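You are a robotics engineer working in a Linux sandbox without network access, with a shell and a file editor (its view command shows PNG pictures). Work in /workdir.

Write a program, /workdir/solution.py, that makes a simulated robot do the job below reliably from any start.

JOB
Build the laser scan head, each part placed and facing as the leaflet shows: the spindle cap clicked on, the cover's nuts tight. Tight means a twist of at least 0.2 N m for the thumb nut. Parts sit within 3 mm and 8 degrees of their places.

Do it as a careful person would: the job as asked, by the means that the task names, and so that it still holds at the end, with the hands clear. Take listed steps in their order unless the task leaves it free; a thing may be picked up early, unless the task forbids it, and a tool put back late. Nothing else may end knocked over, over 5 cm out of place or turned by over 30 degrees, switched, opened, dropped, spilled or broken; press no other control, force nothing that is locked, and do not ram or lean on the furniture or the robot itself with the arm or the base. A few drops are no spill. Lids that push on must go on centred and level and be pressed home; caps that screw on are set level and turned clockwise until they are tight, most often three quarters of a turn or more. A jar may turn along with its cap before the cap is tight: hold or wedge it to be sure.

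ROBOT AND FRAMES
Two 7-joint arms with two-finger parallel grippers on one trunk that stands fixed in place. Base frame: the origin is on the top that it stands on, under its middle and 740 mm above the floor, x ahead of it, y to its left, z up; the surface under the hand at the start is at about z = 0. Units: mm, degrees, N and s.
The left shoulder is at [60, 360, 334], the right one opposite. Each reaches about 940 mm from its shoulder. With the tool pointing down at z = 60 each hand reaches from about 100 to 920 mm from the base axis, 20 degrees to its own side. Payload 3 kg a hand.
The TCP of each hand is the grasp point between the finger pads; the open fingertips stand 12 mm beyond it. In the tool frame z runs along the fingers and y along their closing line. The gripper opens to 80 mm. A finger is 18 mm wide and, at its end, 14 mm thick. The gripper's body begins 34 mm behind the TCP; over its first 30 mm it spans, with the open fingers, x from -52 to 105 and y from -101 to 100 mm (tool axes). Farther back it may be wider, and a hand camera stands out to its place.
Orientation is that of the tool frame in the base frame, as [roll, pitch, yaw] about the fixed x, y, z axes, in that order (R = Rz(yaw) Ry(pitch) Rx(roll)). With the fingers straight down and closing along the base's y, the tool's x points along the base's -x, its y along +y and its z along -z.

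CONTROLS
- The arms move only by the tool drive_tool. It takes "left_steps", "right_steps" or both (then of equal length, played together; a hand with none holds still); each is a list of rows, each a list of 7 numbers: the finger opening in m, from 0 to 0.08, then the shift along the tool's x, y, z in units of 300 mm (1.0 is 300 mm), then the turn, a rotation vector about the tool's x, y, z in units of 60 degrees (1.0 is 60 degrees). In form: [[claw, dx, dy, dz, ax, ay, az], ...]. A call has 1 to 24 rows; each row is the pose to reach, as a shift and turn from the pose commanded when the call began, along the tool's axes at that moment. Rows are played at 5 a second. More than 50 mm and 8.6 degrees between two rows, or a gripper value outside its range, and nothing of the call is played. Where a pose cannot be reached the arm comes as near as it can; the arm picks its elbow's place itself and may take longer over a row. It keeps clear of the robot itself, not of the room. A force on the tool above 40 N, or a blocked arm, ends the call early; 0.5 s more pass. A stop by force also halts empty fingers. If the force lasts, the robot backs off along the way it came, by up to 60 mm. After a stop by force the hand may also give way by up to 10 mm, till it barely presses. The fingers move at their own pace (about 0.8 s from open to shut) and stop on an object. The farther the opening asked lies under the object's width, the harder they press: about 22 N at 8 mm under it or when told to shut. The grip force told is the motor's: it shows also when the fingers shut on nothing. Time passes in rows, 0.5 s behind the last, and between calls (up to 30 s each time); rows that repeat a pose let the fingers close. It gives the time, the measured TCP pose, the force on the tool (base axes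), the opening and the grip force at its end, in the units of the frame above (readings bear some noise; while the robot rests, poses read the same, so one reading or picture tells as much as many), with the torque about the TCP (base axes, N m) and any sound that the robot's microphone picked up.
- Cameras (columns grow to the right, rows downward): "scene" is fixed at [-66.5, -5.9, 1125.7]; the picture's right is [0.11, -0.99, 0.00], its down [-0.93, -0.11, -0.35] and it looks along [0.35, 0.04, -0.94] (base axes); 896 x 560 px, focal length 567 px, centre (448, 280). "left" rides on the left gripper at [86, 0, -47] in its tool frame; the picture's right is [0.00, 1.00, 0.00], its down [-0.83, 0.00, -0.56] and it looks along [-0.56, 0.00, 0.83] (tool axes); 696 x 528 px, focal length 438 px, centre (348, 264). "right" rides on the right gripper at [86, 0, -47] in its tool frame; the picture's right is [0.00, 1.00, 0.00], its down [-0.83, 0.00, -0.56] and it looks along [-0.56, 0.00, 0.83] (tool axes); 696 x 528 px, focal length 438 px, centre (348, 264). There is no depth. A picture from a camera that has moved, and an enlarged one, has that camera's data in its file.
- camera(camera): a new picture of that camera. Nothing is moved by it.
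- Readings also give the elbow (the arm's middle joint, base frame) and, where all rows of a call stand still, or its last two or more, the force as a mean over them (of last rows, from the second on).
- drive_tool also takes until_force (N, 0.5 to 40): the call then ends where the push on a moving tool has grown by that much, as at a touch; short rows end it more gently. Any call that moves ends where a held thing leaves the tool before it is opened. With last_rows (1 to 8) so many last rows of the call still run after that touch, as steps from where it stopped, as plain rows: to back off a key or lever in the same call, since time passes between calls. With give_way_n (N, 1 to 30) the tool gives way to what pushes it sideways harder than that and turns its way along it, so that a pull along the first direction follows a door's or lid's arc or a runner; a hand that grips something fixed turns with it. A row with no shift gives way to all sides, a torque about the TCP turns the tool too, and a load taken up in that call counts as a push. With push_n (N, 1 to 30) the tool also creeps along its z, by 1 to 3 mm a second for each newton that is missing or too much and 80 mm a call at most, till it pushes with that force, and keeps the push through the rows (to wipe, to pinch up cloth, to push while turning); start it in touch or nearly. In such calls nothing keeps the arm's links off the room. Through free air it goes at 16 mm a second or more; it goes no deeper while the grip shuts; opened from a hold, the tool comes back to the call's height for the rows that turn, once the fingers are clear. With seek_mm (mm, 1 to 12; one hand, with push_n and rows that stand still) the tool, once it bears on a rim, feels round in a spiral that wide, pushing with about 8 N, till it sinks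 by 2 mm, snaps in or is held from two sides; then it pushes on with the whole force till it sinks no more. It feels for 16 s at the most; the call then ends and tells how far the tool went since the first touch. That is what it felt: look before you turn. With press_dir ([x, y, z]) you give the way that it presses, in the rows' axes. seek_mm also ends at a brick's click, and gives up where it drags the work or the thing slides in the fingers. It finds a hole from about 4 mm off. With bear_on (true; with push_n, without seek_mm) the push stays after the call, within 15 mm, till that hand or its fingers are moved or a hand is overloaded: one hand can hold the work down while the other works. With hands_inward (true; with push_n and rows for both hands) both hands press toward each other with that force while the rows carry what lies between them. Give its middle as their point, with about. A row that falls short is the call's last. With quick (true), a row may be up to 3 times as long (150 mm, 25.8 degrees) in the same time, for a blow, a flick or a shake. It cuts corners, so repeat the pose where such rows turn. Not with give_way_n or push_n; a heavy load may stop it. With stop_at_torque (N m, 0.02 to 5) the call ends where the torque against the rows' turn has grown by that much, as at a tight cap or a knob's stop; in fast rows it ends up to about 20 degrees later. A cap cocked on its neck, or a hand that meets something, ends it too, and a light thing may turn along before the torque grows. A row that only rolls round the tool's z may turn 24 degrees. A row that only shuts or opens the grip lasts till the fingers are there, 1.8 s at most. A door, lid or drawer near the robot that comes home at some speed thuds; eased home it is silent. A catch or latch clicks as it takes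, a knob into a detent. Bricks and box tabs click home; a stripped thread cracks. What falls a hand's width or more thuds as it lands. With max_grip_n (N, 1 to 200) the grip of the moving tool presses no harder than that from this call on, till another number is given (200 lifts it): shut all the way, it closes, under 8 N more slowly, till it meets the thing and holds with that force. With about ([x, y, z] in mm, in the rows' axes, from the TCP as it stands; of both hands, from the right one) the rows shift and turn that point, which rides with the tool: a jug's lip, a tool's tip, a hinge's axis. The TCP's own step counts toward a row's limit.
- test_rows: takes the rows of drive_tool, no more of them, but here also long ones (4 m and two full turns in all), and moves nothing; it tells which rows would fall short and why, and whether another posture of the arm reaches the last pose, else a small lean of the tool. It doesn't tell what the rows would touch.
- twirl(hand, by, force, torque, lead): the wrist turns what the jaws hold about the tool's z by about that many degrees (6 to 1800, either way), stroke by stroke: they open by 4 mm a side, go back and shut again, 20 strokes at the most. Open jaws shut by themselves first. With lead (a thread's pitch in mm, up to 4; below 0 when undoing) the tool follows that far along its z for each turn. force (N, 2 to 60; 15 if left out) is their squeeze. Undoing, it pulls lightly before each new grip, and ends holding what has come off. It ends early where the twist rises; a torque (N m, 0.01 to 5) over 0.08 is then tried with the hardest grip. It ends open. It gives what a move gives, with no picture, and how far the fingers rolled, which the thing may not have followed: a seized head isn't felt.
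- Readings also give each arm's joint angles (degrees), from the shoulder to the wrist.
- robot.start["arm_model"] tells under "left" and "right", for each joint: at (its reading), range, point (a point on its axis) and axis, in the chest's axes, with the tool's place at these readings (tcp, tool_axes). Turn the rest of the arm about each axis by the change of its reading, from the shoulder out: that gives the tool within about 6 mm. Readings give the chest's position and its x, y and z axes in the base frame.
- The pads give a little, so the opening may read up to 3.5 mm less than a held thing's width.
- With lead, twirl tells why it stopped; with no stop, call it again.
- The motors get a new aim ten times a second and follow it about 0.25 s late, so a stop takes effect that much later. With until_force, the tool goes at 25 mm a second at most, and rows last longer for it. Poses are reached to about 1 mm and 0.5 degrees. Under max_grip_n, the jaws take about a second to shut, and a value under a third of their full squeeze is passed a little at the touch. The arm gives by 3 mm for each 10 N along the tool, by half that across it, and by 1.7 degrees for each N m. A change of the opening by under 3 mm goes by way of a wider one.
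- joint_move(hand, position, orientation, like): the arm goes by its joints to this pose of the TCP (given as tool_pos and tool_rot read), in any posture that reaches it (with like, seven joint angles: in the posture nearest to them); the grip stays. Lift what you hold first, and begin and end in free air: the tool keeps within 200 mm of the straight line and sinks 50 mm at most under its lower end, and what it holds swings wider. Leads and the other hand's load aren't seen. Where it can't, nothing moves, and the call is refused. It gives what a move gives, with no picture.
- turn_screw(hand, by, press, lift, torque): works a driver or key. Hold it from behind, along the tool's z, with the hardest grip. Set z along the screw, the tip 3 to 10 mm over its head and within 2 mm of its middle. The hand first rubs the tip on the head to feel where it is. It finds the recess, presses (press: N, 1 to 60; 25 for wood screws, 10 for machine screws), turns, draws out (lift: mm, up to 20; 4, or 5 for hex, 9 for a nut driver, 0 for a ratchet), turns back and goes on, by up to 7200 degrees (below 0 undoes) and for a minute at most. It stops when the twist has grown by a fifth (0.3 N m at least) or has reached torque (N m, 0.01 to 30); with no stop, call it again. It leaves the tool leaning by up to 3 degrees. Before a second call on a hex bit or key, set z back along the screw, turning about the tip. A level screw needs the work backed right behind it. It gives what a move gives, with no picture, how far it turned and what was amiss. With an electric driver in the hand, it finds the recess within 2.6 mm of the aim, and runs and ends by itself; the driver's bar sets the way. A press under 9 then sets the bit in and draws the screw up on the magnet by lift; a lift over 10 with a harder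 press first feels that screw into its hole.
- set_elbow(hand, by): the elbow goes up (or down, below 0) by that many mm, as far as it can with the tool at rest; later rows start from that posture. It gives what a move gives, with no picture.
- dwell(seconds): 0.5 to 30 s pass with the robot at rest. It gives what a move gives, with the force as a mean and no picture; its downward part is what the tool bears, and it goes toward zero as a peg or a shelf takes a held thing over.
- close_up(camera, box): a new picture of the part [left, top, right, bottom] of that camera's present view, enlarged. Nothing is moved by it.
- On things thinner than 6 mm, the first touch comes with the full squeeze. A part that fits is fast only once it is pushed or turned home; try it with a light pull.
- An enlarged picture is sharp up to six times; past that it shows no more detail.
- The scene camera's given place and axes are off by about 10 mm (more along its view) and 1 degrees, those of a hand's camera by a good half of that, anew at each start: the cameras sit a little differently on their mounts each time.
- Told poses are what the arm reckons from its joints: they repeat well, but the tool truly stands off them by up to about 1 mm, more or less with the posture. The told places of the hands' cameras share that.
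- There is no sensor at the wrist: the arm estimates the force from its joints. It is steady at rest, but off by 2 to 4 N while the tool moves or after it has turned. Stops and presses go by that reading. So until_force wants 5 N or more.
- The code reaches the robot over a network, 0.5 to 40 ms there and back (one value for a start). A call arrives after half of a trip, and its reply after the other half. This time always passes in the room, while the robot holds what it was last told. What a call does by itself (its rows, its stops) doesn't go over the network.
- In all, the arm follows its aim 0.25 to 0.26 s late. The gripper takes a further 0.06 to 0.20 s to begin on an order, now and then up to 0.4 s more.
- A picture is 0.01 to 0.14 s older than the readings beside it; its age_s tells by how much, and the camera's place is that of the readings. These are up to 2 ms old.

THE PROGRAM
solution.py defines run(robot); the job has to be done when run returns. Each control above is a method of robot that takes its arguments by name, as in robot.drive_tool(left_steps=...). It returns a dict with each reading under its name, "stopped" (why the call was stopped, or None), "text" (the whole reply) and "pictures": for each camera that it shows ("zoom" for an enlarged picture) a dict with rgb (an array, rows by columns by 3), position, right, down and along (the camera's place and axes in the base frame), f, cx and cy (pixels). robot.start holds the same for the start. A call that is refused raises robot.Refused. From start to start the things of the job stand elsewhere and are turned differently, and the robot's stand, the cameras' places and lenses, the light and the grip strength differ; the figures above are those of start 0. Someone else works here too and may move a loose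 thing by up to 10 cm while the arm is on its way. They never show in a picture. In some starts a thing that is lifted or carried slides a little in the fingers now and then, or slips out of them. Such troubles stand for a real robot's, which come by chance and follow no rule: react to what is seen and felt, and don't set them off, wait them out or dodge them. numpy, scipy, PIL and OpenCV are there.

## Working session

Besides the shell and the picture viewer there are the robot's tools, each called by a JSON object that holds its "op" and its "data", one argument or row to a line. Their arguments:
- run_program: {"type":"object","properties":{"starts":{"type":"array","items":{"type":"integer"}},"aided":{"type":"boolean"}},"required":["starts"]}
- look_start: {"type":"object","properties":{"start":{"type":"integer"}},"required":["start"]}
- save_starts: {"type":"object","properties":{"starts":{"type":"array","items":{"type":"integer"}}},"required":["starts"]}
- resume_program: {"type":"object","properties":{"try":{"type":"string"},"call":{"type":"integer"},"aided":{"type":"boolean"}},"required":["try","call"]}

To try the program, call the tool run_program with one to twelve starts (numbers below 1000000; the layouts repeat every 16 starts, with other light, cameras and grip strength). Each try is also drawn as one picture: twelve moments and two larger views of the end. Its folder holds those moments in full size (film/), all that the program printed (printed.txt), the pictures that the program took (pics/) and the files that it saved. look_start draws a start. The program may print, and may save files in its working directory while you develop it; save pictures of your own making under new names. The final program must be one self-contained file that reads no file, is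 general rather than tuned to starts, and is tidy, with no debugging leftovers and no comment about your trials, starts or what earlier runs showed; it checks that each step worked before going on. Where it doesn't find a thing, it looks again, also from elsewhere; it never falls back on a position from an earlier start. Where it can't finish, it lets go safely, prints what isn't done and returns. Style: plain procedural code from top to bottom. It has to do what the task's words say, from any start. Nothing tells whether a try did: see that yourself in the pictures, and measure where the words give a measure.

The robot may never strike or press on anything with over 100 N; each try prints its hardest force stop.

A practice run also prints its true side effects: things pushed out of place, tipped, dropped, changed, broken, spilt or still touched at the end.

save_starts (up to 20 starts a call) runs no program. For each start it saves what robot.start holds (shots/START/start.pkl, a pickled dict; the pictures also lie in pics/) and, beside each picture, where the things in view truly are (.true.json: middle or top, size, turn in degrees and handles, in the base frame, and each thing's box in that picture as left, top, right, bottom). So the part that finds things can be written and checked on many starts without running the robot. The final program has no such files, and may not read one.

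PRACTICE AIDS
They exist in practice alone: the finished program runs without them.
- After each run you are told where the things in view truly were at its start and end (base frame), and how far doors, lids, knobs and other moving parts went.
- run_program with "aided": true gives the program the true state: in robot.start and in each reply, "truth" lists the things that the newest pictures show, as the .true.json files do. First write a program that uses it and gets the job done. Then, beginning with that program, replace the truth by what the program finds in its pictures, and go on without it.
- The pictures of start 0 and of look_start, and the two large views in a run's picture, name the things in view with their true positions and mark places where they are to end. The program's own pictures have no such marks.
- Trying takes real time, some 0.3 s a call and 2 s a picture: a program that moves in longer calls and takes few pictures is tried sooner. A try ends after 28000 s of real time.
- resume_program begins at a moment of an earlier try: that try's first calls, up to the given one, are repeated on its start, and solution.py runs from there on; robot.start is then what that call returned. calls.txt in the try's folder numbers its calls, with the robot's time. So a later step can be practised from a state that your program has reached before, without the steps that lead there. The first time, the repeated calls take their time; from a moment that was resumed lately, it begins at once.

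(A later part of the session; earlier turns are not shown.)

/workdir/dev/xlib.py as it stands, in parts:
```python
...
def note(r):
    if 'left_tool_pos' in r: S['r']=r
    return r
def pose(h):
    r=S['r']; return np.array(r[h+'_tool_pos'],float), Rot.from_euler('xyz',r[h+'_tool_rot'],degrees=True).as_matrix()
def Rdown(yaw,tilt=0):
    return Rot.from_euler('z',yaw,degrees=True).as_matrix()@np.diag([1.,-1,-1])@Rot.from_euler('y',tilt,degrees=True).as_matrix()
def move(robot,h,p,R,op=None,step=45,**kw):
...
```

View /workdir/view/a.png

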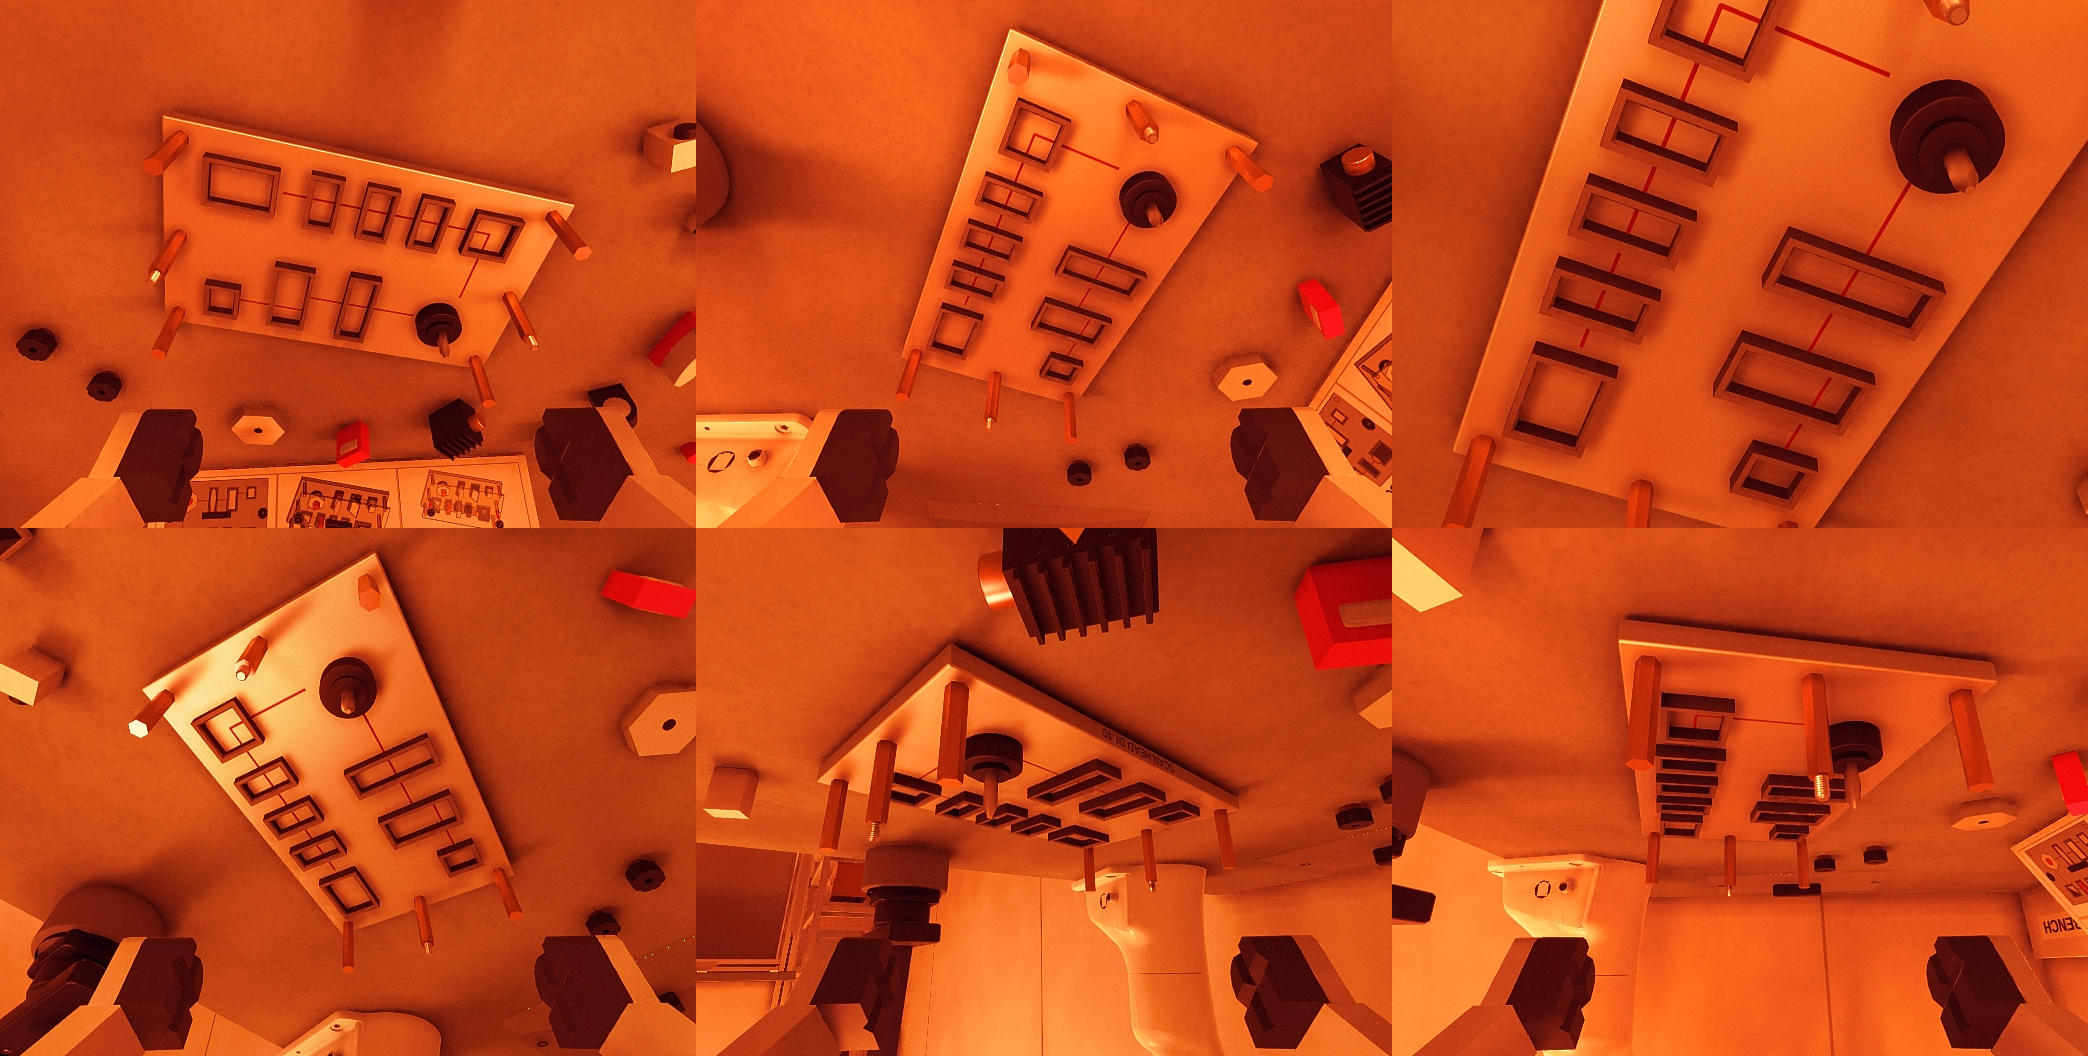

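View /workdir/view/b.png

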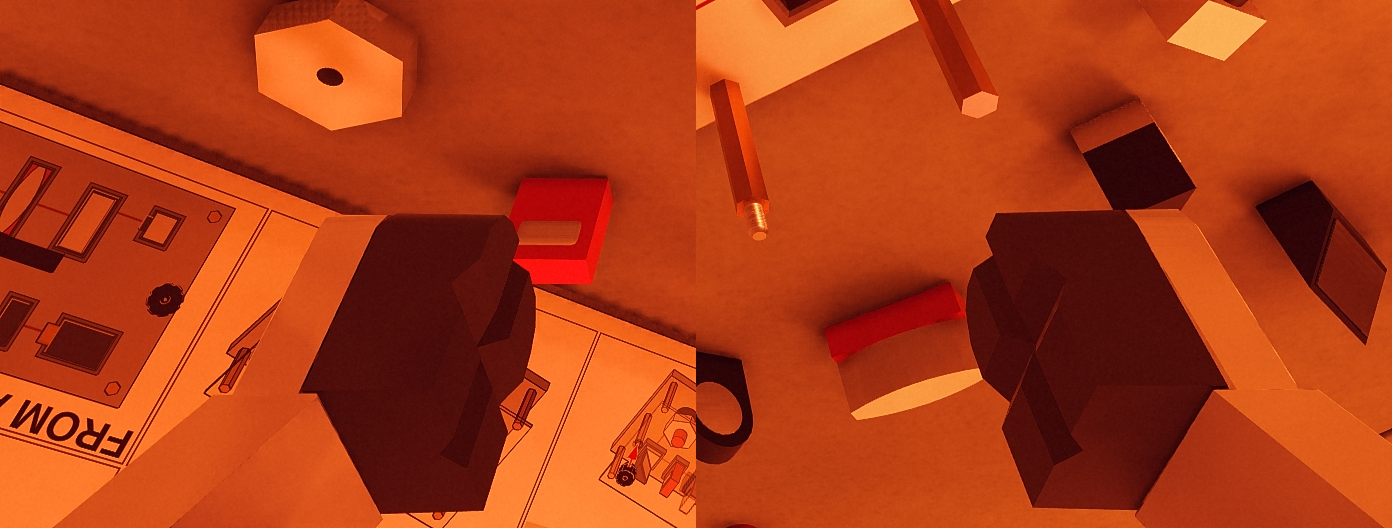

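```bash
cd /workdir; cat dev/xlib.py > solution.py; cat >> solution.py <<'E'
def rows_for(h,poses):
    p0,R0=pose(h); rows=[]
    for p,R in poses:
        d=R0.T@(np.array(p,float)-p0); w=Rot.from_matrix(R0.T@R).as_rotvec(degrees=True)
        rows.append([0.08,*map(float,d/300),*map(float,w/60)])
    return rows
def run(robot):
    note(robot.start)
    move(robot,'right',[420,-480,340],Rdown(180))
    move(robot,'left',[420,360,250],Rdown(180))
    import time
    first=True
    for h,pts in (('left',[(158,444),(175,508),(173,327),(199,539),(119,189),(69,142),(97,72),(240,360)]),('right',[(92,-49),(241,-461),(230,-416),(212,-263)])):
      for x,y in pts:
        for yaw in (0,45,90,135,180,225,270):
            t=time.time()
            r=robot.test_rows(**{h+'_steps':rows_for(h,[((x+100,y,200),Rdown(yaw)),((x,y,150),Rdown(yaw)),((x,y,20),Rdown(yaw))])})
            if first: print(r.keys()); first=False
            print(h,x,y,yaw,round(time.time()-t,1),r['text'].replace('\n',' | ')[:420])
E
```

```text
(no output)
```

{"op": "run_program", "data": {
  "starts": [8]
}}

```text
start 8: the program ran to its end; ended at 5 s after 86 calls; force stops 1, the hardest at 40 N; side effects: none; picture: runs/005_start8/film.png
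truly, at the start (base frame, mm): scan head chassis middle [291.0, 32.0, 36.0], turned 0.0 degrees; laser module middle [423.0, 174.0, 21.0], turned -40.0 degrees; collimator lens middle [322.0, 425.0, 21.0], turned -151.0 degrees; slit plate middle [409.0, 297.0, 21.0], turned 142.0 degrees; beam shaper middle [176.0, 211.0, 18.0], turned -103.0 degrees; corner mirror middle [486.0, 242.0, 20.0], turned 126.0 degrees; scan lens middle [342.0, 261.0, 18.0], turned 65.0 degrees; sloped mirror middle [350.0, 551.0, 18.0], turned -16.0 degrees; beam sensor middle [229.0, 365.0, 16.0], turned 20.0 degrees; polygon mirror middle [535.0, 379.0, 7.0], turned -81.0 degrees; spindle cap middle [158.0, 444.0, 8.0], turned 163.0 degrees; thumb nut middle [481.0, 46.0, 9.0], turned -106.0 degrees; thumb nut middle [388.0, -156.0, 9.0], turned 78.0 degrees; leaflet middle [646.0, 118.0, 133.0], turned -86.0 degrees
truly, at the end (base frame, mm): scan head chassis middle [291.0, 32.0, 36.0], turned 0.0 degrees; laser module middle [423.0, 174.0, 21.0], turned -40.0 degrees; collimator lens middle [322.0, 425.0, 21.0], turned -151.0 degrees; slit plate middle [409.0, 297.0, 21.0], turned 142.0 degrees; beam shaper middle [176.0, 211.0, 18.0], turned -103.0 degrees; corner mirror middle [486.0, 242.0, 20.0], turned 126.0 degrees; scan lens middle [342.0, 261.0, 18.0], turned 65.0 degrees; sloped mirror middle [350.0, 551.0, 18.0], turned -16.0 degrees; beam sensor middle [229.0, 365.0, 16.0], turned 20.0 degrees; polygon mirror middle [535.0, 379.0, 7.0], turned -81.0 degrees; spindle cap middle [158.0, 444.0, 8.0], turned 163.0 degrees; thumb nut middle [481.0, 46.0, 9.0], turned -106.0 degrees; thumb nut middle [388.0, -156.0, 9.0], turned 78.0 degrees; leaflet middle [646.0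, 118.0, 133.0], turned -86.0 degrees
row 2, 3 (row 2: the arm would meet the robot's body; short by 95.0 mm and 0.0 degrees; no clear posture reaches the last pose from here; it does with the tool turned by [0.0, 30.0, 0.0] degrees about the base axes)
right 230 -416 225 0.5 right hand would fall short: row 2, 3 (row 2: the arm would meet the robot's body; short by 96.0 mm and 0.0 degrees; no clear posture reaches the last pose from here; it does with the tool turned by [0.0, 15.0, 0.0] degrees about the base axes)
right 230 -416 270 0.7 right hand would fall short: row 2, 3 (row 2: the arm would meet the robot's body; short by 95.0 mm and 0.0 degrees; no clear posture reaches the last pose from here; it does with the tool turned by [0.0, 30.0, 0.0] degrees about the base axes)
right 212 -263 0 0.9 right hand would fall short: row 2, 3 (row 2: the arm would meet the robot's body; short by 99.0 mm and 0.0 degrees; another posture of the arm reaches the last pose)
right 212 -263 45 0.7 right hand would fall short: row 2, 3 (row 2: joint 2, 4 at its end (1 is at the shoulder); short by 85.0 mm and 0.0 degrees; another posture of the arm reaches the last pose)
right 212 -263 90 0.6 right hand would fall short: row 2, 3 (row 2: joint 2, 4 at its end (1 is at the shoulder); short by 85.0 mm and 0.0 degrees; no clear posture reaches the last pose from here; it does with the tool turned by [0.0, 15.0, 0.0] degrees about the base axes)
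right 212 -263 135 0.6 right hand would fall short: row 2, 3 (row 2: joint 2, 4 at its end (1 is at the shoulder); short by 85.0 mm and 0.0 degrees; no clear posture reaches the last pose from here; it does with the tool turned by [-21.0, 21.0, 0.0] degrees about the base axes)
right 212 -263 180 0.6 right hand would fall short: row 2, 3 (row 2: the arm would meet the robot's body; short by 99.0 mm and 0.0 degrees; no clear posture reaches the last pose from here; it does with the tool turned by [0.0, 15.0, 0.0] degrees about the base axes)
right 212 -263 225 0.6 right hand would fall short: row 2, 3 (row 2: the arm would meet the robot's body; short by 99.0 mm and 0.0 degrees; no clear posture reaches the last pose from here; it does with the tool turned by [-21.0, 21.0, 0.0] degrees about the base axes)
right 212 -263 270 0.6 right hand would fall short: row 2, 3 (row 2: the arm would meet the robot's body; short by 99.0 mm and 0.0 degrees; no clear posture reaches the last pose from here; it does with the tool turned by [-15.0, 0.0, 0.0] degrees about the base axes)
```

```bash
cd /workdir; head -3 runs/005_start8/printed.txt | cut -c1-400; sed -e 's/hand would fall short//; s/the arm would meet the robot.s body/BODY/; s/no clear posture reaches the last pose from here/NOPOST/; s/another posture of the arm reaches the last pose/OTHER/; s/it does with the tool turned by/tilt/; s/degrees about the base axes//; s/(1 is at the shoulder)//; s/ degrees//g' runs/005_start8/printed.txt | awk '$4==0||$4==90||$4==180' | cut -c1-170
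```

```text
STOP stopped in row 11 (right hand): the force on the tool passed its limit at 40 N (the readings are from after the stop); the commanded pose is now the measured one
dict_keys(['stopped', 'text', 'left hand would fall short', 'pictures'])
left 158 444 0 0.8 left hand would fall short: row 1, 2, 3 (row 1: joint 2, 4 at its end (1 is at the shoulder); short by 35.0 mm and 32.0 degrees; no clear posture reaches the last pose from here)
left 158 444 0 0.8 left : row 1, 2, 3 (row 1: joint 2, 4 at its end ; short by 35.0 mm and 32.0; NOPOST)
left 158 444 90 0.6 left : row 1, 2, 3 (row 1: BODY; short by 49.0 mm and 23.0; NOPOST)
left 158 444 180 0.5 left : row 1, 2, 3 (row 1: BODY; short by 59.0 mm and 0.0; NOPOST)
left 175 508 0 0.9 left : row 2, 3 (row 2: joint 2, 4 at its end ; short by 91.0 mm and 0.0; OTHER)
left 175 508 90 0.6 left : row 2, 3 (row 2: BODY; short by 107.0 mm and 0.0; OTHER)
left 175 508 180 0.5 left : row 2, 3 (row 2: BODY; short by 107.0 mm and 0.0; OTHER)
left 173 327 0 0.9 left : row 1, 2, 3 (row 1: BODY; short by 38.0 mm and 43.0; NOPOST)
left 173 327 90 0.5 left : row 1, 2, 3 (row 1: BODY; short by 38.0 mm and 21.0; NOPOST)
left 173 327 180 0.5 left : row 1, 2, 3 (row 1: BODY; short by 38.0 mm and 0.0; NOPOST)
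left 199 539 0 1.0 left : row 2, 3 (row 2: joint 2, 4 at its end ; short by 43.0 mm and 0.0; OTHER)
left 199 539 90 0.6 left : row 2, 3 (row 2: joint 2, 4 at its end ; short by 43.0 mm and 0.0; OTHER)
left 199 539 180 0.5 left : row 2, 3 (row 2: joint 2, 4 at its end ; short by 43.0 mm and 0.0; OTHER)
left 119 189 0 0.5 left : row 1, 2, 3 (row 1: joint 2, 4, 7 at its end ; short by 64.0 mm and 42.0; NOPOST; tilt [30.0, 0.0, 0.0] )
left 119 189 90 0.6 left : row 1, 2, 3 (row 1: joint 2, 4 at its end ; short by 41.0 mm and 13.0; NOPOST; tilt [21.0, 21.0, 0.0] )
left 119 189 180 0.5 left : row 1, 2, 3 (row 1: joint 2, 4 at its end ; short by 42.0 mm and 0.0; NOPOST; tilt [21.0, 21.0, 0.0] )
left 69 142 0 0.8 left : row 1, 2, 3 (row 1: joint 2, 4, 7 at its end ; short by 96.0 mm and 51.0; OTHER)
left 69 142 90 0.6 left : row 1, 2, 3 (row 1: joint 2, 4 at its end ; short by 72.0 mm and 19.0; OTHER)
left 69 142 180 0.4 left : row 1, 2, 3 (row 1: joint 2, 4 at its end ; short by 72.0 mm and 0.0; OTHER)
left 97 72 0 0.8 left : row 1, 2, 3 (row 1: joint 2, 7 at its end ; short by 108.0 mm and 52.0; OTHER)
left 97 72 90 0.8 left : row 3 (row 3: BODY; short by 31.0 mm and 0.0; OTHER)
left 97 72 180 0.5 left : row 3 (row 3: BODY; short by 32.0 mm and 0.0; OTHER)
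left 240 360 0 0.8 left : row 1, 2, 3 (row 1: BODY; short by 10.0 mm and 19.0; OTHER)
left 240 360 90 0.6 left : row 2, 3 (row 2: BODY; short by 92.0 mm and 0.0; NOPOST; tilt [0.0, 30.0, 0.0] )
left 240 360 180 0.3 left : row 2, 3 (row 2: BODY; short by 92.0 mm and 0.0; NOPOST; tilt [-21.0, 21.0, 0.0] )
right 92 -49 0 0.2 every row is in reach
right 92 -49 90 0.9 right : row 2, 3 (row 2: BODY; short by 44.0 mm and 0.0; NOPOST; tilt [11.0, 11.0, 0.0] )
right 92 -49 180 0.2 every row is in reach
right 241 -461 0 1.0 right : row 2, 3 (row 2: BODY; short by 73.0 mm and 0.0; OTHER)
right 241 -461 90 0.5 right : row 2, 3 (row 2: BODY; short by 73.0 mm and 0.0; OTHER)
right 241 -461 180 0.5 right : row 2, 3 (row 2: BODY; short by 73.0 mm and 0.0; OTHER)
right 230 -416 0 0.7 right : row 2, 3 (row 2: BODY; short by 96.0 mm and 0.0; OTHER)
right 230 -416 90 0.6 right : row 2, 3 (row 2: joint 4, 7 at its end ; short by 95.0 mm and 0.0; NOPOST; tilt [0.0, 30.0, 0.0] )
right 230 -416 180 0.5 right : row 2, 3 (row 2: BODY; short by 95.0 mm and 0.0; NOPOST; tilt [0.0, 30.0, 0.0] )
right 212 -263 0 0.9 right : row 2, 3 (row 2: BODY; short by 99.0 mm and 0.0; OTHER)
right 212 -263 90 0.6 right : row 2, 3 (row 2: joint 2, 4 at its end ; short by 85.0 mm and 0.0; NOPOST; tilt [0.0, 15.0, 0.0] )
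right 212 -263 180 0.6 right : row 2, 3 (row 2: BODY; short by 99.0 mm and 0.0; NOPOST; tilt [0.0, 15.0, 0.0] )
```

View /workdir/runs/005_start8/film.png

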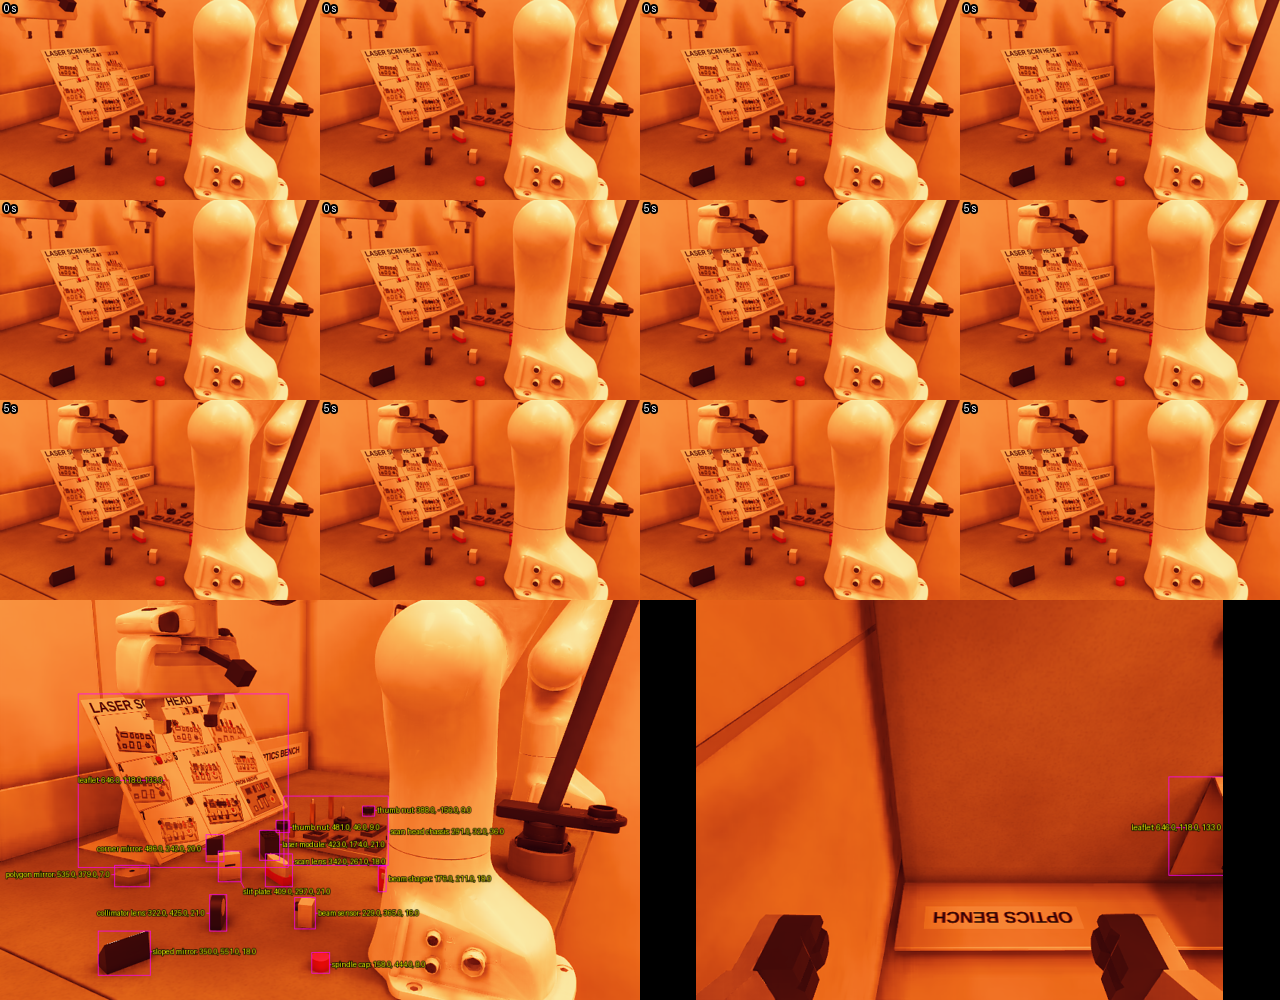

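```bash
cd /workdir
mkdir -p src; cat > src/00_head.py <<'E'
"""Builds the laser scan head with two arms, guided by the hand cameras.

Lengths are in mm and angles in degrees. A pose is a 4x4 matrix; where nothing else is said, it is
given in the robot's base frame.
"""
import cv2
import numpy as np
from scipy.spatial import ConvexHull, cKDTree
from scipy.spatial.transform import Rotation

HANDS = ("left", "right")


# ---------------------------------------------------------------- poses

def pose(position=(0, 0, 0), rotation=None):
    matrix = np.eye(4)
    matrix[:3, 3] = position
    if rotation is not None:
        matrix[:3, :3] = rotation
    return matrix


def shift(x=0.0, y=0.0, z=0.0):
    return pose((x, y, z))


def turn(x=0.0, y=0.0, z=0.0):
    """The pose that turns about this rotation vector."""
    return pose(rotation=cv2.Rodrigues(np.radians([float(x), float(y), float(z)]))[0])


def inverse(matrix):
    return pose(-matrix[:3, :3].T @ matrix[:3, 3], matrix[:3, :3].T)


def apply(matrix, points):
    return np.asarray(points) @ matrix[:3, :3].T + matrix[:3, 3]


def turn_vector(matrix):
    return Rotation.from_matrix(matrix[:3, :3]).as_rotvec(degrees=True)


def gap(a, b):
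    """How far two poses lie apart: (mm, degrees)."""
    return np.linalg.norm(a[:3, 3] - b[:3, 3]), np.linalg.norm(turn_vector(inverse(a) @ b))


def blend(a, b, share):
    between = inverse(a) @ b
    return a @ shift(*between[:3, 3] * share) @ turn(*turn_vector(between) * share)


def yaw_of(matrix):
    return np.degrees(np.arctan2(matrix[1, 0], matrix[0, 0]))


def tilt_of(matrix):
    return np.degrees(np.arccos(np.clip(matrix[2, 2], -1, 1)))


def downward(position, yaw, lean=0.0):
    """A tool pose with the fingers down and its x toward yaw; a lean above 0 raises the camera's side."""
    return shift(*position) @ turn(z=yaw) @ turn(x=180) @ turn(y=lean)


def unit(vectors):
    vectors = np.asarray(vectors, float)
    return vectors / np.maximum(np.linalg.norm(vectors, axis=-1, keepdims=True), 1e-12)

E
cat > dev/kin0.py <<'E'
def read_arm(start, hand):
    model = start["arm_model"][hand]
    chest = pose(start["chest position"], np.array(start["chest axes"]).T)
    tool = pose(model["tcp"], Rotation.from_matrix(np.array(model["tool_axes"]).T).as_matrix())
    return {"at": np.array(model["at"]), "range": np.array(model["range"]), "tool": chest @ tool,
            "points": apply(chest, model["point"]), "axes": unit(np.array(model["axis"]) @ chest[:3, :3].T)}

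def link_motions(arm, joints):
    """For rows of joint angles: how each of the seven links has moved from where the model has it."""
    angles = np.radians(np.atleast_2d(joints) - arm["at"])
    motion = np.tile(np.eye(4), (len(angles), 1, 1))
    motions = []
    for point, axis, angle in zip(arm["points"], arm["axes"], angles.T):
        cross = np.cross(np.eye(3), axis)
        step = np.tile(np.eye(4), (len(angles), 1, 1))
        step[:, :3, :3] += np.sin(angle)[:, None, None] * cross + (1 - np.cos(angle))[:, None, None] * (cross @ cross)
        step[:, :3, 3] = point - step[:, :3, :3] @ point
        motion = motion @ step
        motions.append(motion)
    return np.stack(motions, 1)
E
python3 -c "
exec(open('src/00_head.py').read()); exec(open('dev/kin0.py').read())
import pickle
np.set_printoptions(precision=1,suppress=True,linewidth=150)
st=pickle.load(open('shots/4/start.pkl','rb'))
L=pickle.load(open('runs/004_start4/log.pkl','rb'))
for h in HANDS:
    arm=read_arm(st,h)
    M=link_motions(arm,np.zeros(7))[0]
    print(h); 
    for j in range(7): print(apply(M[j],arm['points'][j]), np.round(M[j][:3,:3]@arm['axes'][j],3).tolist())
    print(np.round(M[6]@arm['tool'],3).tolist())
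arm=read_arm(st,'left')
for l in L:
    if l['tag']!='chassis': continue
    r=l['read']; T=link_motions(arm,r['left_joint angles'])[0,6]@arm['tool']
    Tm=pose(r['left_tool_pos'],Rotation.from_euler('xyz',r['left_tool_rot'],degrees=True).as_matrix())
    p=l['pic']; C=pose(p['position'],np.array([p['right'],p['down'],p['along']]).T)
    X=inverse(Tm)@C
    print(T[:3,3]-Tm[:3,3],np.round(gap(T,Tm)[1],2),np.round(X[:3,3],2).tolist(),np.round(turn_vector(X),2).tolist(),p['age_s'])
"
```

```text
left
[ 59.9 360.  334.3] [0.0, 0.0, -1.0]
[ 59.9 360.  334.3] [-0.0, 1.0, -0.0]
[ 59.9 360.  650.4] [0.0, 0.0, -1.0]
[142.4 360.  650.4] [-0.0, 1.0, 0.0]
[  59.9  360.  1034.4] [-0.0, 0.0, -1.0]
[  59.9  360.  1034.4] [0.0, 1.0, 0.0]
[ -28.1  360.  1141.5] [-0.0, 0.0, -1.0]
[[1.0, -0.0, 0.0, -28.059], [0.0, 1.0, -0.0, 359.978], [-0.0, 0.0, 1.0, 1241.495], [0.0, 0.0, 0.0, 1.0]]
right
[  59.9 -360.   334.3] [0.0, 0.0, 1.0]
[  59.9 -360.   334.3] [0.0, 1.0, 0.0]
[  59.9 -360.   650.3] [-0.0, -0.0, 1.0]
[ 142.4 -360.   650.3] [0.0, 1.0, 0.0]
[  59.9 -360.  1034.3] [0.0, 0.0, 1.0]
[  59.9 -360.  1034.3] [0.0, 1.0, -0.0]
[ -28.1 -360.  1141.3] [0.0, 0.0, 1.0]
[[1.0, 0.0, 0.0, -28.068], [-0.0, 1.0, 0.0, -359.954], [-0.0, -0.0, 1.0, 1241.288], [0.0, 0.0, 0.0, 1.0]]
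[-0.2 -0.3  0.3] 0.06 [86.93, 0.02, -47.8] [-26.85, -26.85, 87.0] 0.04
[-0.4  0.   0.6] 0.04 [87.04, -0.59, -47.84] [-26.97, -26.77, 87.04] 0.043
[ 0.1 -0.2  0.7] 0.11 [86.07, -1.33, -47.9] [-26.9, -26.68, 87.06] 0.024
[-0.2 -0.2  0.7] 0.04 [84.83, -1.0, -47.91] [-26.79, -26.7, 87.05] 0.03
[ 0.1 -0.2  1.1] 0.16 [84.31, -0.47, -47.58] [-26.73, -26.66, 87.09] 0.043
[0.5 0.4 0.5] 0.14 [84.52, 0.63, -47.4] [-26.72, -26.75, 87.0] 0.013
[-0.3 -0.2  0.2] 0.03 [84.69, -0.89, -47.13] [-26.71, -26.68, 87.14] 0.045
[-0.1  0.1  0.4] 0.05 [85.73, -1.71, -47.9] [-26.83, -26.73, 87.13] 0.04
[-0.1  0.2  0.3] 0.09 [85.8, -1.64, -47.95] [-26.85, -26.71, 87.16] 0.025
[ 0.  -0.2  0.8] 0.08 [85.71, -1.83, -47.89] [-26.83, -26.7, 87.09] 0.04
[ 0.  -0.2  0.7] 0.06 [86.82, 1.04, -47.75] [-26.83, -26.96, 87.02] 0.038
```

```bash
cd /workdir; python3 -c "
exec(open('src/00_head.py').read()); exec(open('dev/kin0.py').read())
import pickle
np.set_printoptions(precision=2,suppress=True,linewidth=150)
def TC(r,p,h):
    Tm=pose(r[h+'_tool_pos'],Rotation.from_euler('xyz',r[h+'_tool_rot'],degrees=True).as_matrix())
    C=pose(p['position'],np.array([p['right'],p['down'],p['along']]).T)
    return Tm,C
for s in [0,1,2,3,4,5,7,8,9,11,12]:
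    st=pickle.load(open(f'shots/{s}/start.pkl','rb'))
    out=[]
    for h in HANDS:
        Tm,C=TC(st,st['pictures'][h],h); X=inverse(Tm)@C; out+= [X[:3,3],turn_vector(X)]
    print(s,*out)
L=pickle.load(open('runs/004_start4/log.pkl','rb'))
A=[];b=[]
for l in L:
    if l['tag']!='chassis': continue
    Tm,C=TC(l['read'],l['pic'],'left'); A.append(np.c_[Tm[:3,:3],np.eye(3)]); b.append(C[:3,3]-Tm[:3,3])
A=np.vstack(A);b=np.concatenate(b);x=np.linalg.lstsq(A,b,rcond=None)[0];print(x,(A@x-b).reshape(-1,3))
"
```

```text
0 [ 85.8   1.2 -47.4] [-26.73 -26.8   87.1 ] [ 86.7   0.5 -48.1] [-26.8  -26.8   87.15]
1 [ 85.2   0.8 -47.7] [-26.9  -26.79  87.19] [ 86.3    0.75 -47.7 ] [-26.88 -26.73  87.16]
2 [ 86.43  -0.88 -47.7 ] [-26.87 -26.83  87.01] [ 85.5  -0.9 -47.4] [-26.75 -26.78  87.01]
3 [ 86.9   0.3 -47.8] [-26.88 -26.86  86.96] [ 86.7  -0.8 -47.6] [-26.89 -26.88  87.01]
4 [ 87.2   0.2 -47.7] [-26.88 -26.86  87.01] [ 86.6  -0.7 -47.8] [-26.9  -26.87  87.02]
5 [ 86.1   -1.45 -47.6 ] [-26.8  -26.73  87.03] [ 85.   -0.6 -47.6] [-26.83 -26.75  87.06]
7 [ 84.6   0.3 -47.5] [-26.76 -26.77  87.04] [ 85.6    1.15 -48.2 ] [-26.78 -26.79  87.08]
8 [ 86.   -0.7 -47.8] [-26.81 -26.82  87.08] [ 85.7  -0.6 -47.8] [-26.82 -26.82  87.04]
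9 [ 84.7  -0.2 -47.7] [-26.77 -26.85  87.07] [ 85.4   0.8 -47.6] [-26.84 -26.89  86.97]
11 [ 85.7   -1.25 -47.7 ] [-26.79 -26.78  87.07] [ 85.1  -0.1 -47.7] [-26.71 -26.8   87.1 ]
12 [ 87.2    0.05 -48.  ] [-26.67 -26.73  87.13] [ 86.5  -0.8 -47.8] [-26.7  -26.78  87.15]
[ 85.69  -0.09 -47.75  -1.44   0.2    0.07] [[-0.19  0.09  0.01]
 [-0.08 -0.29 -0.04]
 [-0.15  0.04 -0.09]
 [-0.19  0.27 -0.09]
 [-0.05 -0.17 -0.01]
 [-0.05 -0.03  0.21]
 [-0.02  0.1   0.03]
 [ 0.17 -0.01 -0.03]
 [ 0.11 -0.07 -0.03]
 [ 0.29  0.02 -0.03]
 [ 0.16  0.05  0.06]]
```

```bash
cd /workdir
cat > src/30_arm.py <<'E'
# ---------------------------------------------------------------- the arms' kinematics

# Balls that cover each link of an arm that stands straight up: link, x, y, z from the shoulder, radius.
ARM_BALLS = np.array([
    (0, 0, 0, -153, 60), (0, 0, -30, -75, 60), (0, 0, -70, 0, 62),
    (1, 0, 70, 0, 62), (1, 0, 30, 77, 60), (1, 0, 0, 147, 60),
    (2, 0, 0, 227, 60), (2, 40, 25, 277, 60), (2, 82, 55, 316, 58),
    (3, 82, -55, 316, 58), (3, 40, -25, 357, 60), (3, 0, 0, 412, 60),
    (4, 0, 0, 467, 60), (4, 0, 40, 527, 50), (4, 0, 80, 587, 36), (4, 0, 88, 647, 38), (4, 0, 80, 700, 50),
    (5, 0, 0, 700, 52), (5, -88, 0, 677, 50), (5, -88, 0, 732, 50),
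    (6, -88, 0, 777, 48), (6, -33, 0, 787, 32), (6, -25, 0, 825, 18), (6, 7, 0, 848, 24),
    (6, -88, -74, 812, 32), (6, -88, 74, 812, 32), (6, -88, 0, 820, 36),
    (6, -88, -76, 848, 30), (6, -88, -38, 845, 32), (6, -88, 38, 845, 32), (6, -88, 76, 848, 30),
    (6, -88, -30, 895, 22), (6, -88, 30, 895, 22)], float)
BALL_LINK = ARM_BALLS[:, 0].astype(int)
BALL_RADIUS = ARM_BALLS[:, 4]
FOOT_BALLS = np.array([(0, 0, -270, 74), (0, 0, -215, 62), (-80, 0, -285, 80), (0, 45, -315, 45), (0, -45, -315, 45)], float)


def read_arm(start, hand):
    model = start["arm_model"][hand]
    chest = pose(start["chest position"], np.array(start["chest axes"]).T)
    tool = pose(model["tcp"], Rotation.from_matrix(np.array(model["tool_axes"]).T).as_matrix())
    arm = {"at": np.array(model["at"]), "range": np.array(model["range"]), "tool": chest @ tool,
           "points": apply(chest, model["point"]), "axes": unit(np.array(model["axis"]) @ chest[:3, :3].T)}
    upright = link_motions(arm, np.zeros(7))[0]
    arm["tool"] = upright[6] @ arm["tool"]
    arm["points"] = np.array([apply(m, p) for m, p in zip(upright, arm["points"])])
    arm["axes"] = np.array([m[:3, :3] @ a for m, a in zip(upright, arm["axes"])])
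    arm["at"] = np.zeros(7)
    arm["shoulder"] = arm["points"][1]
    arm["foot"] = FOOT_BALLS + [*arm["shoulder"], 0]
    return arm


def link_motions(arm, joints):
    """For rows of joint angles: how each of the seven links has moved from where the model has it."""
    angles = np.radians(np.atleast_2d(joints) - arm["at"])
    motion = np.tile(np.eye(4), (len(angles), 1, 1))
    motions = []
    for point, axis, angle in zip(arm["points"], arm["axes"], angles.T):
        cross = np.cross(np.eye(3), axis)
        step = np.tile(np.eye(4), (len(angles), 1, 1))
        step[:, :3, :3] += np.sin(angle)[:, None, None] * cross + (1 - np.cos(angle))[:, None, None] * (cross @ cross)
        step[:, :3, 3] = point - step[:, :3, :3] @ point
        motion = motion @ step
        motions.append(motion)
    return np.stack(motions, 1)


def tool_poses(arm, joints):
    return link_motions(arm, joints)[:, 6] @ arm["tool"]


def ball_centres(arm, joints):
    motions = link_motions(arm, joints)[:, BALL_LINK]
    return np.einsum("nbij,bj->nbi", motions[..., :3, :3], ARM_BALLS[:, 1:4] + arm["shoulder"]) + motions[..., :3, 3]


def solve_joints(arm, targets, seeds, rounds=30):
    """Joint angles near the seeds that put the tool at the targets, and which of them got there."""
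    joints = np.array(np.atleast_2d(seeds), float)
    low, high = arm["range"][:, 0] + 3, arm["range"][:, 1] - 3
    ease = np.array([1.0, 1.0, 0.5, 1.0, 0.5, 1.0, 1.0])
    targets = np.broadcast_to(targets, (len(joints), 4, 4))
    for _ in range(rounds):
        motions = link_motions(arm, joints)
        tool = motions[:, 6] @ arm["tool"]
        twist = Rotation.from_matrix(targets[:, :3, :3] @ tool[:, :3, :3].transpose(0, 2, 1)).as_rotvec()
        error = np.hstack([targets[:, :3, 3] - tool[:, :3, 3], 300 * twist])
        miss = np.linalg.norm(error, axis=1)
        if miss.max() < 0.3:
            break
        axes = np.einsum("njab,jb->nja", motions[..., :3, :3], arm["axes"])
        points = np.einsum("njab,jb->nja", motions[..., :3, :3], arm["points"]) + motions[..., :3, 3]
        jacobian = np.concatenate([np.cross(axes, tool[:, None, :3, 3] - points), 300 * axes], 2)
        pull = np.einsum("nja,na->nj", jacobian, error)
        free = ease * ~(((joints <= low) & (pull < 0)) | ((joints >= high) & (pull > 0)))
        jacobian = jacobian * free[..., None]
        normal = jacobian.transpose(0, 2, 1) @ jacobian + 60 * np.eye(6)
        step = np.degrees(free * (jacobian @ np.linalg.solve(normal, error[..., None]))[..., 0])
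        step /= np.maximum(1, np.abs(step).max(1, keepdims=True) / 25)
        joints = np.clip(joints + step, low, high)
    return joints, miss < 1.0


def postures(arm, target):
    """Joint angles that put the tool at the target, from plain ones to ones with a twisted wrist."""
    away = target[:3, 3] - 200 * target[:3, 2] - arm["shoulder"]
    bearing = np.degrees(np.arctan2(away[1], away[0]))
    reach = np.clip(np.hypot(away[0], away[1]), 250, 800)
    bend = [np.interp(reach, (250, 500, 800), column) for column in ((-10, 15, 70), (160, 130, 40), (25, 35, 65))]
    sense = arm["axes"][0, 2]
    seeds = []
    for wrist in (0, 45, -45, 90, -90, 135, -135):
        for elbow in (0, 45, -45):
            roll = (yaw_of(target) - 180 - bearing) * -sense - wrist
            for lap in (-360, 0, 360):
                last = (roll + 225) % 360 - 225 + lap
                if arm["range"][6, 0] - 50 < last < arm["range"][6, 1] + 50:
                    seeds.append((bearing * sense - elbow, bend[0], elbow, bend[1], wrist, bend[2], last))
    joints, reached = solve_joints(arm, target, seeds)
    return joints[reached]


def strain(arm, joints):
    """How awkward postures are: twisted, or near a joint's end."""
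    joints = np.atleast_2d(joints)
    room = np.minimum(joints - arm["range"][:, 0], arm["range"][:, 1] - joints)
    return (np.abs(joints[:, 2]) / 60) ** 2 + (np.abs(joints[:, 4]) / 70) ** 2 + (np.maximum(0, 1 - room / 14) ** 2).sum(1) * 4

E
python3 -c "
exec(open('src/00_head.py').read()); exec(open('src/30_arm.py').read())
import pickle,time
np.set_printoptions(precision=0,suppress=True,linewidth=150)
st=pickle.load(open('shots/4/start.pkl','rb'))
def selfclear(arm,q):
    c=ball_centres(arm,q); far=BALL_LINK>=4
    own=np.concatenate([np.broadcast_to(arm['foot'][:,:3],(len(c),5,3)),c[:,BALL_LINK<=1]],1); r=np.r_[arm['foot'][:,3],BALL_RADIUS[BALL_LINK<=1]]
    d=np.linalg.norm(c[:,far,None]-own[:,None],axis=3)-BALL_RADIUS[far,None]-r
    return d.min((1,2))
for h,pts in (('left',[(400,200),(158,444),(175,508),(173,327),(199,539),(119,189),(240,360),(229,365)]),('right',[(241,-461),(230,-416),(212,-263),(243,-339)])):
    arm=read_arm(st,h)
    for x,y in pts:
        b=np.degrees(np.arctan2(y-arm['shoulder'][1],x-60))
        print(h,x,y,'r',round(np.hypot(y-arm['shoulder'][1],x-60)))
        for lean in (0,20):
          o=[]
          for ry in range(0,360,45):
            t=time.time(); T=downward((x,y,20),b+ry,lean); q=postures(arm,T)
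            if len(q):
                c=selfclear(arm,q); k=np.argmin(strain(arm,q)+np.maximum(0,30-c)); o.append(f'{ry}:{c[k]:.0f}/j5={q[k][4]:.0f}')
            else: o.append(f'{ry}:-')
          print('   ',lean,*o,round(time.time()-t,2))
"
```

```text
left 400 200 r 376
    0 0:106/j5=0 45:106/j5=0 90:106/j5=0 135:106/j5=0 180:106/j5=0 225:106/j5=0 270:106/j5=0 315:113/j5=43 0.01
    20 0:128/j5=134 45:99/j5=36 90:110/j5=-13 135:128/j5=-16 180:135/j5=-0 225:128/j5=16 270:110/j5=13 315:93/j5=11 0.01
left 158 444 r 129
    0 0:20/j5=156 45:-10/j5=156 90:-49/j5=-156 135:-10/j5=156 180:-61/j5=156 225:-10/j5=156 270:-49/j5=156 315:-10/j5=156 0.02
    20 0:- 45:- 90:-46/j5=139 135:6/j5=139 180:-25/j5=135 225:6/j5=-143 270:-46/j5=-133 315:- 0.02
left 175 508 r 187
    0 0:78/j5=139 45:41/j5=-139 90:9/j5=-139 135:41/j5=139 180:-4/j5=139 225:41/j5=139 270:8/j5=139 315:41/j5=139 0.02
    20 0:- 45:18/j5=-147 90:9/j5=106 135:55/j5=147 180:28/j5=-67 225:55/j5=-138 270:10/j5=-116 315:18/j5=147 0.02
left 173 327 r 118
    0 0:- 45:- 90:- 135:- 180:- 225:- 270:- 315:- 0.02
    20 0:- 45:- 90:-56/j5=137 135:-3/j5=109 180:-36/j5=106 225:-3/j5=-146 270:-56/j5=-139 315:- 0.02
left 199 539 r 227
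    0 0:75/j5=117 45:77/j5=-117 90:47/j5=117 135:74/j5=117 180:35/j5=117 225:75/j5=117 270:47/j5=117 315:75/j5=117 0.02
    20 0:18/j5=161 45:55/j5=-139 90:44/j5=97 135:77/j5=-56 180:66/j5=-44 225:34/j5=57 270:35/j5=92 315:55/j5=139 0.02
left 119 189 r 181
    0 0:71/j5=143 45:35/j5=-143 90:2/j5=-143 135:35/j5=143 180:-11/j5=143 225:35/j5=143 270:2/j5=143 315:35/j5=143 0.02
    20 0:- 45:13/j5=-149 90:3/j5=-107 135:50/j5=148 180:22/j5=-75 225:49/j5=-134 270:3/j5=-116 315:12/j5=149 0.02
left 240 360 r 180
    0 0:71/j5=143 45:34/j5=-143 90:1/j5=-143 135:34/j5=143 180:-12/j5=143 225:34/j5=143 270:1/j5=143 315:34/j5=143 0.02
    20 0:- 45:12/j5=-150 90:3/j5=-107 135:49/j5=148 180:21/j5=-76 225:49/j5=-134 270:3/j5=-116 315:12/j5=150 0.02
left 229 365 r 169
    0 0:60/j5=146 45:24/j5=-146 90:-10/j5=-146 135:24/j5=146 180:-22/j5=146 225:24/j5=146 270:-10/j5=146 315:24/j5=146 0.01
    20 0:- 45:2/j5=-155 90:-8/j5=120 135:39/j5=138 180:11/j5=125 225:39/j5=-136 270:-8/j5=-119 315:2/j5=155 0.02
right 241 -461 r 207
    0 0:87/j5=128 45:59/j5=-128 90:28/j5=-128 135:58/j5=128 180:15/j5=128 225:58/j5=-128 270:28/j5=-128 315:59/j5=-128 0.02
    20 0:- 45:37/j5=146 90:29/j5=-126 135:70/j5=61 180:47/j5=44 225:72/j5=76 270:29/j5=117 315:37/j5=-146 0.02
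right 230 -416 r 179
    0 0:67/j5=-138 45:33/j5=-138 90:0/j5=-144 135:33/j5=138 180:-13/j5=138 225:33/j5=-138 270:0/j5=-138 315:33/j5=-138 0.02
    20 0:- 45:11/j5=150 90:2/j5=107 135:48/j5=-135 180:20/j5=77 225:48/j5=148 270:2/j5=113 315:11/j5=-150 0.02
right 212 -263 r 180
    0 0:71/j5=-143 45:34/j5=-143 90:1/j5=-143 135:34/j5=143 180:-11/j5=143 225:34/j5=-143 270:1/j5=-143 315:34/j5=-143 0.02
    20 0:- 45:12/j5=149 90:3/j5=107 135:49/j5=-134 180:22/j5=76 225:49/j5=148 270:3/j5=106 315:12/j5=-149 0.02
right 243 -339 r 184
    0 0:75/j5=-141 45:38/j5=-141 90:5/j5=-141 135:38/j5=141 180:-7/j5=141 225:38/j5=-141 270:5/j5=-141 315:38/j5=-141 0.02
    20 0:- 45:15/j5=148 90:7/j5=104 135:52/j5=-138 180:25/j5=70 225:52/j5=148 270:7/j5=107 315:16/j5=-148 0.02
```

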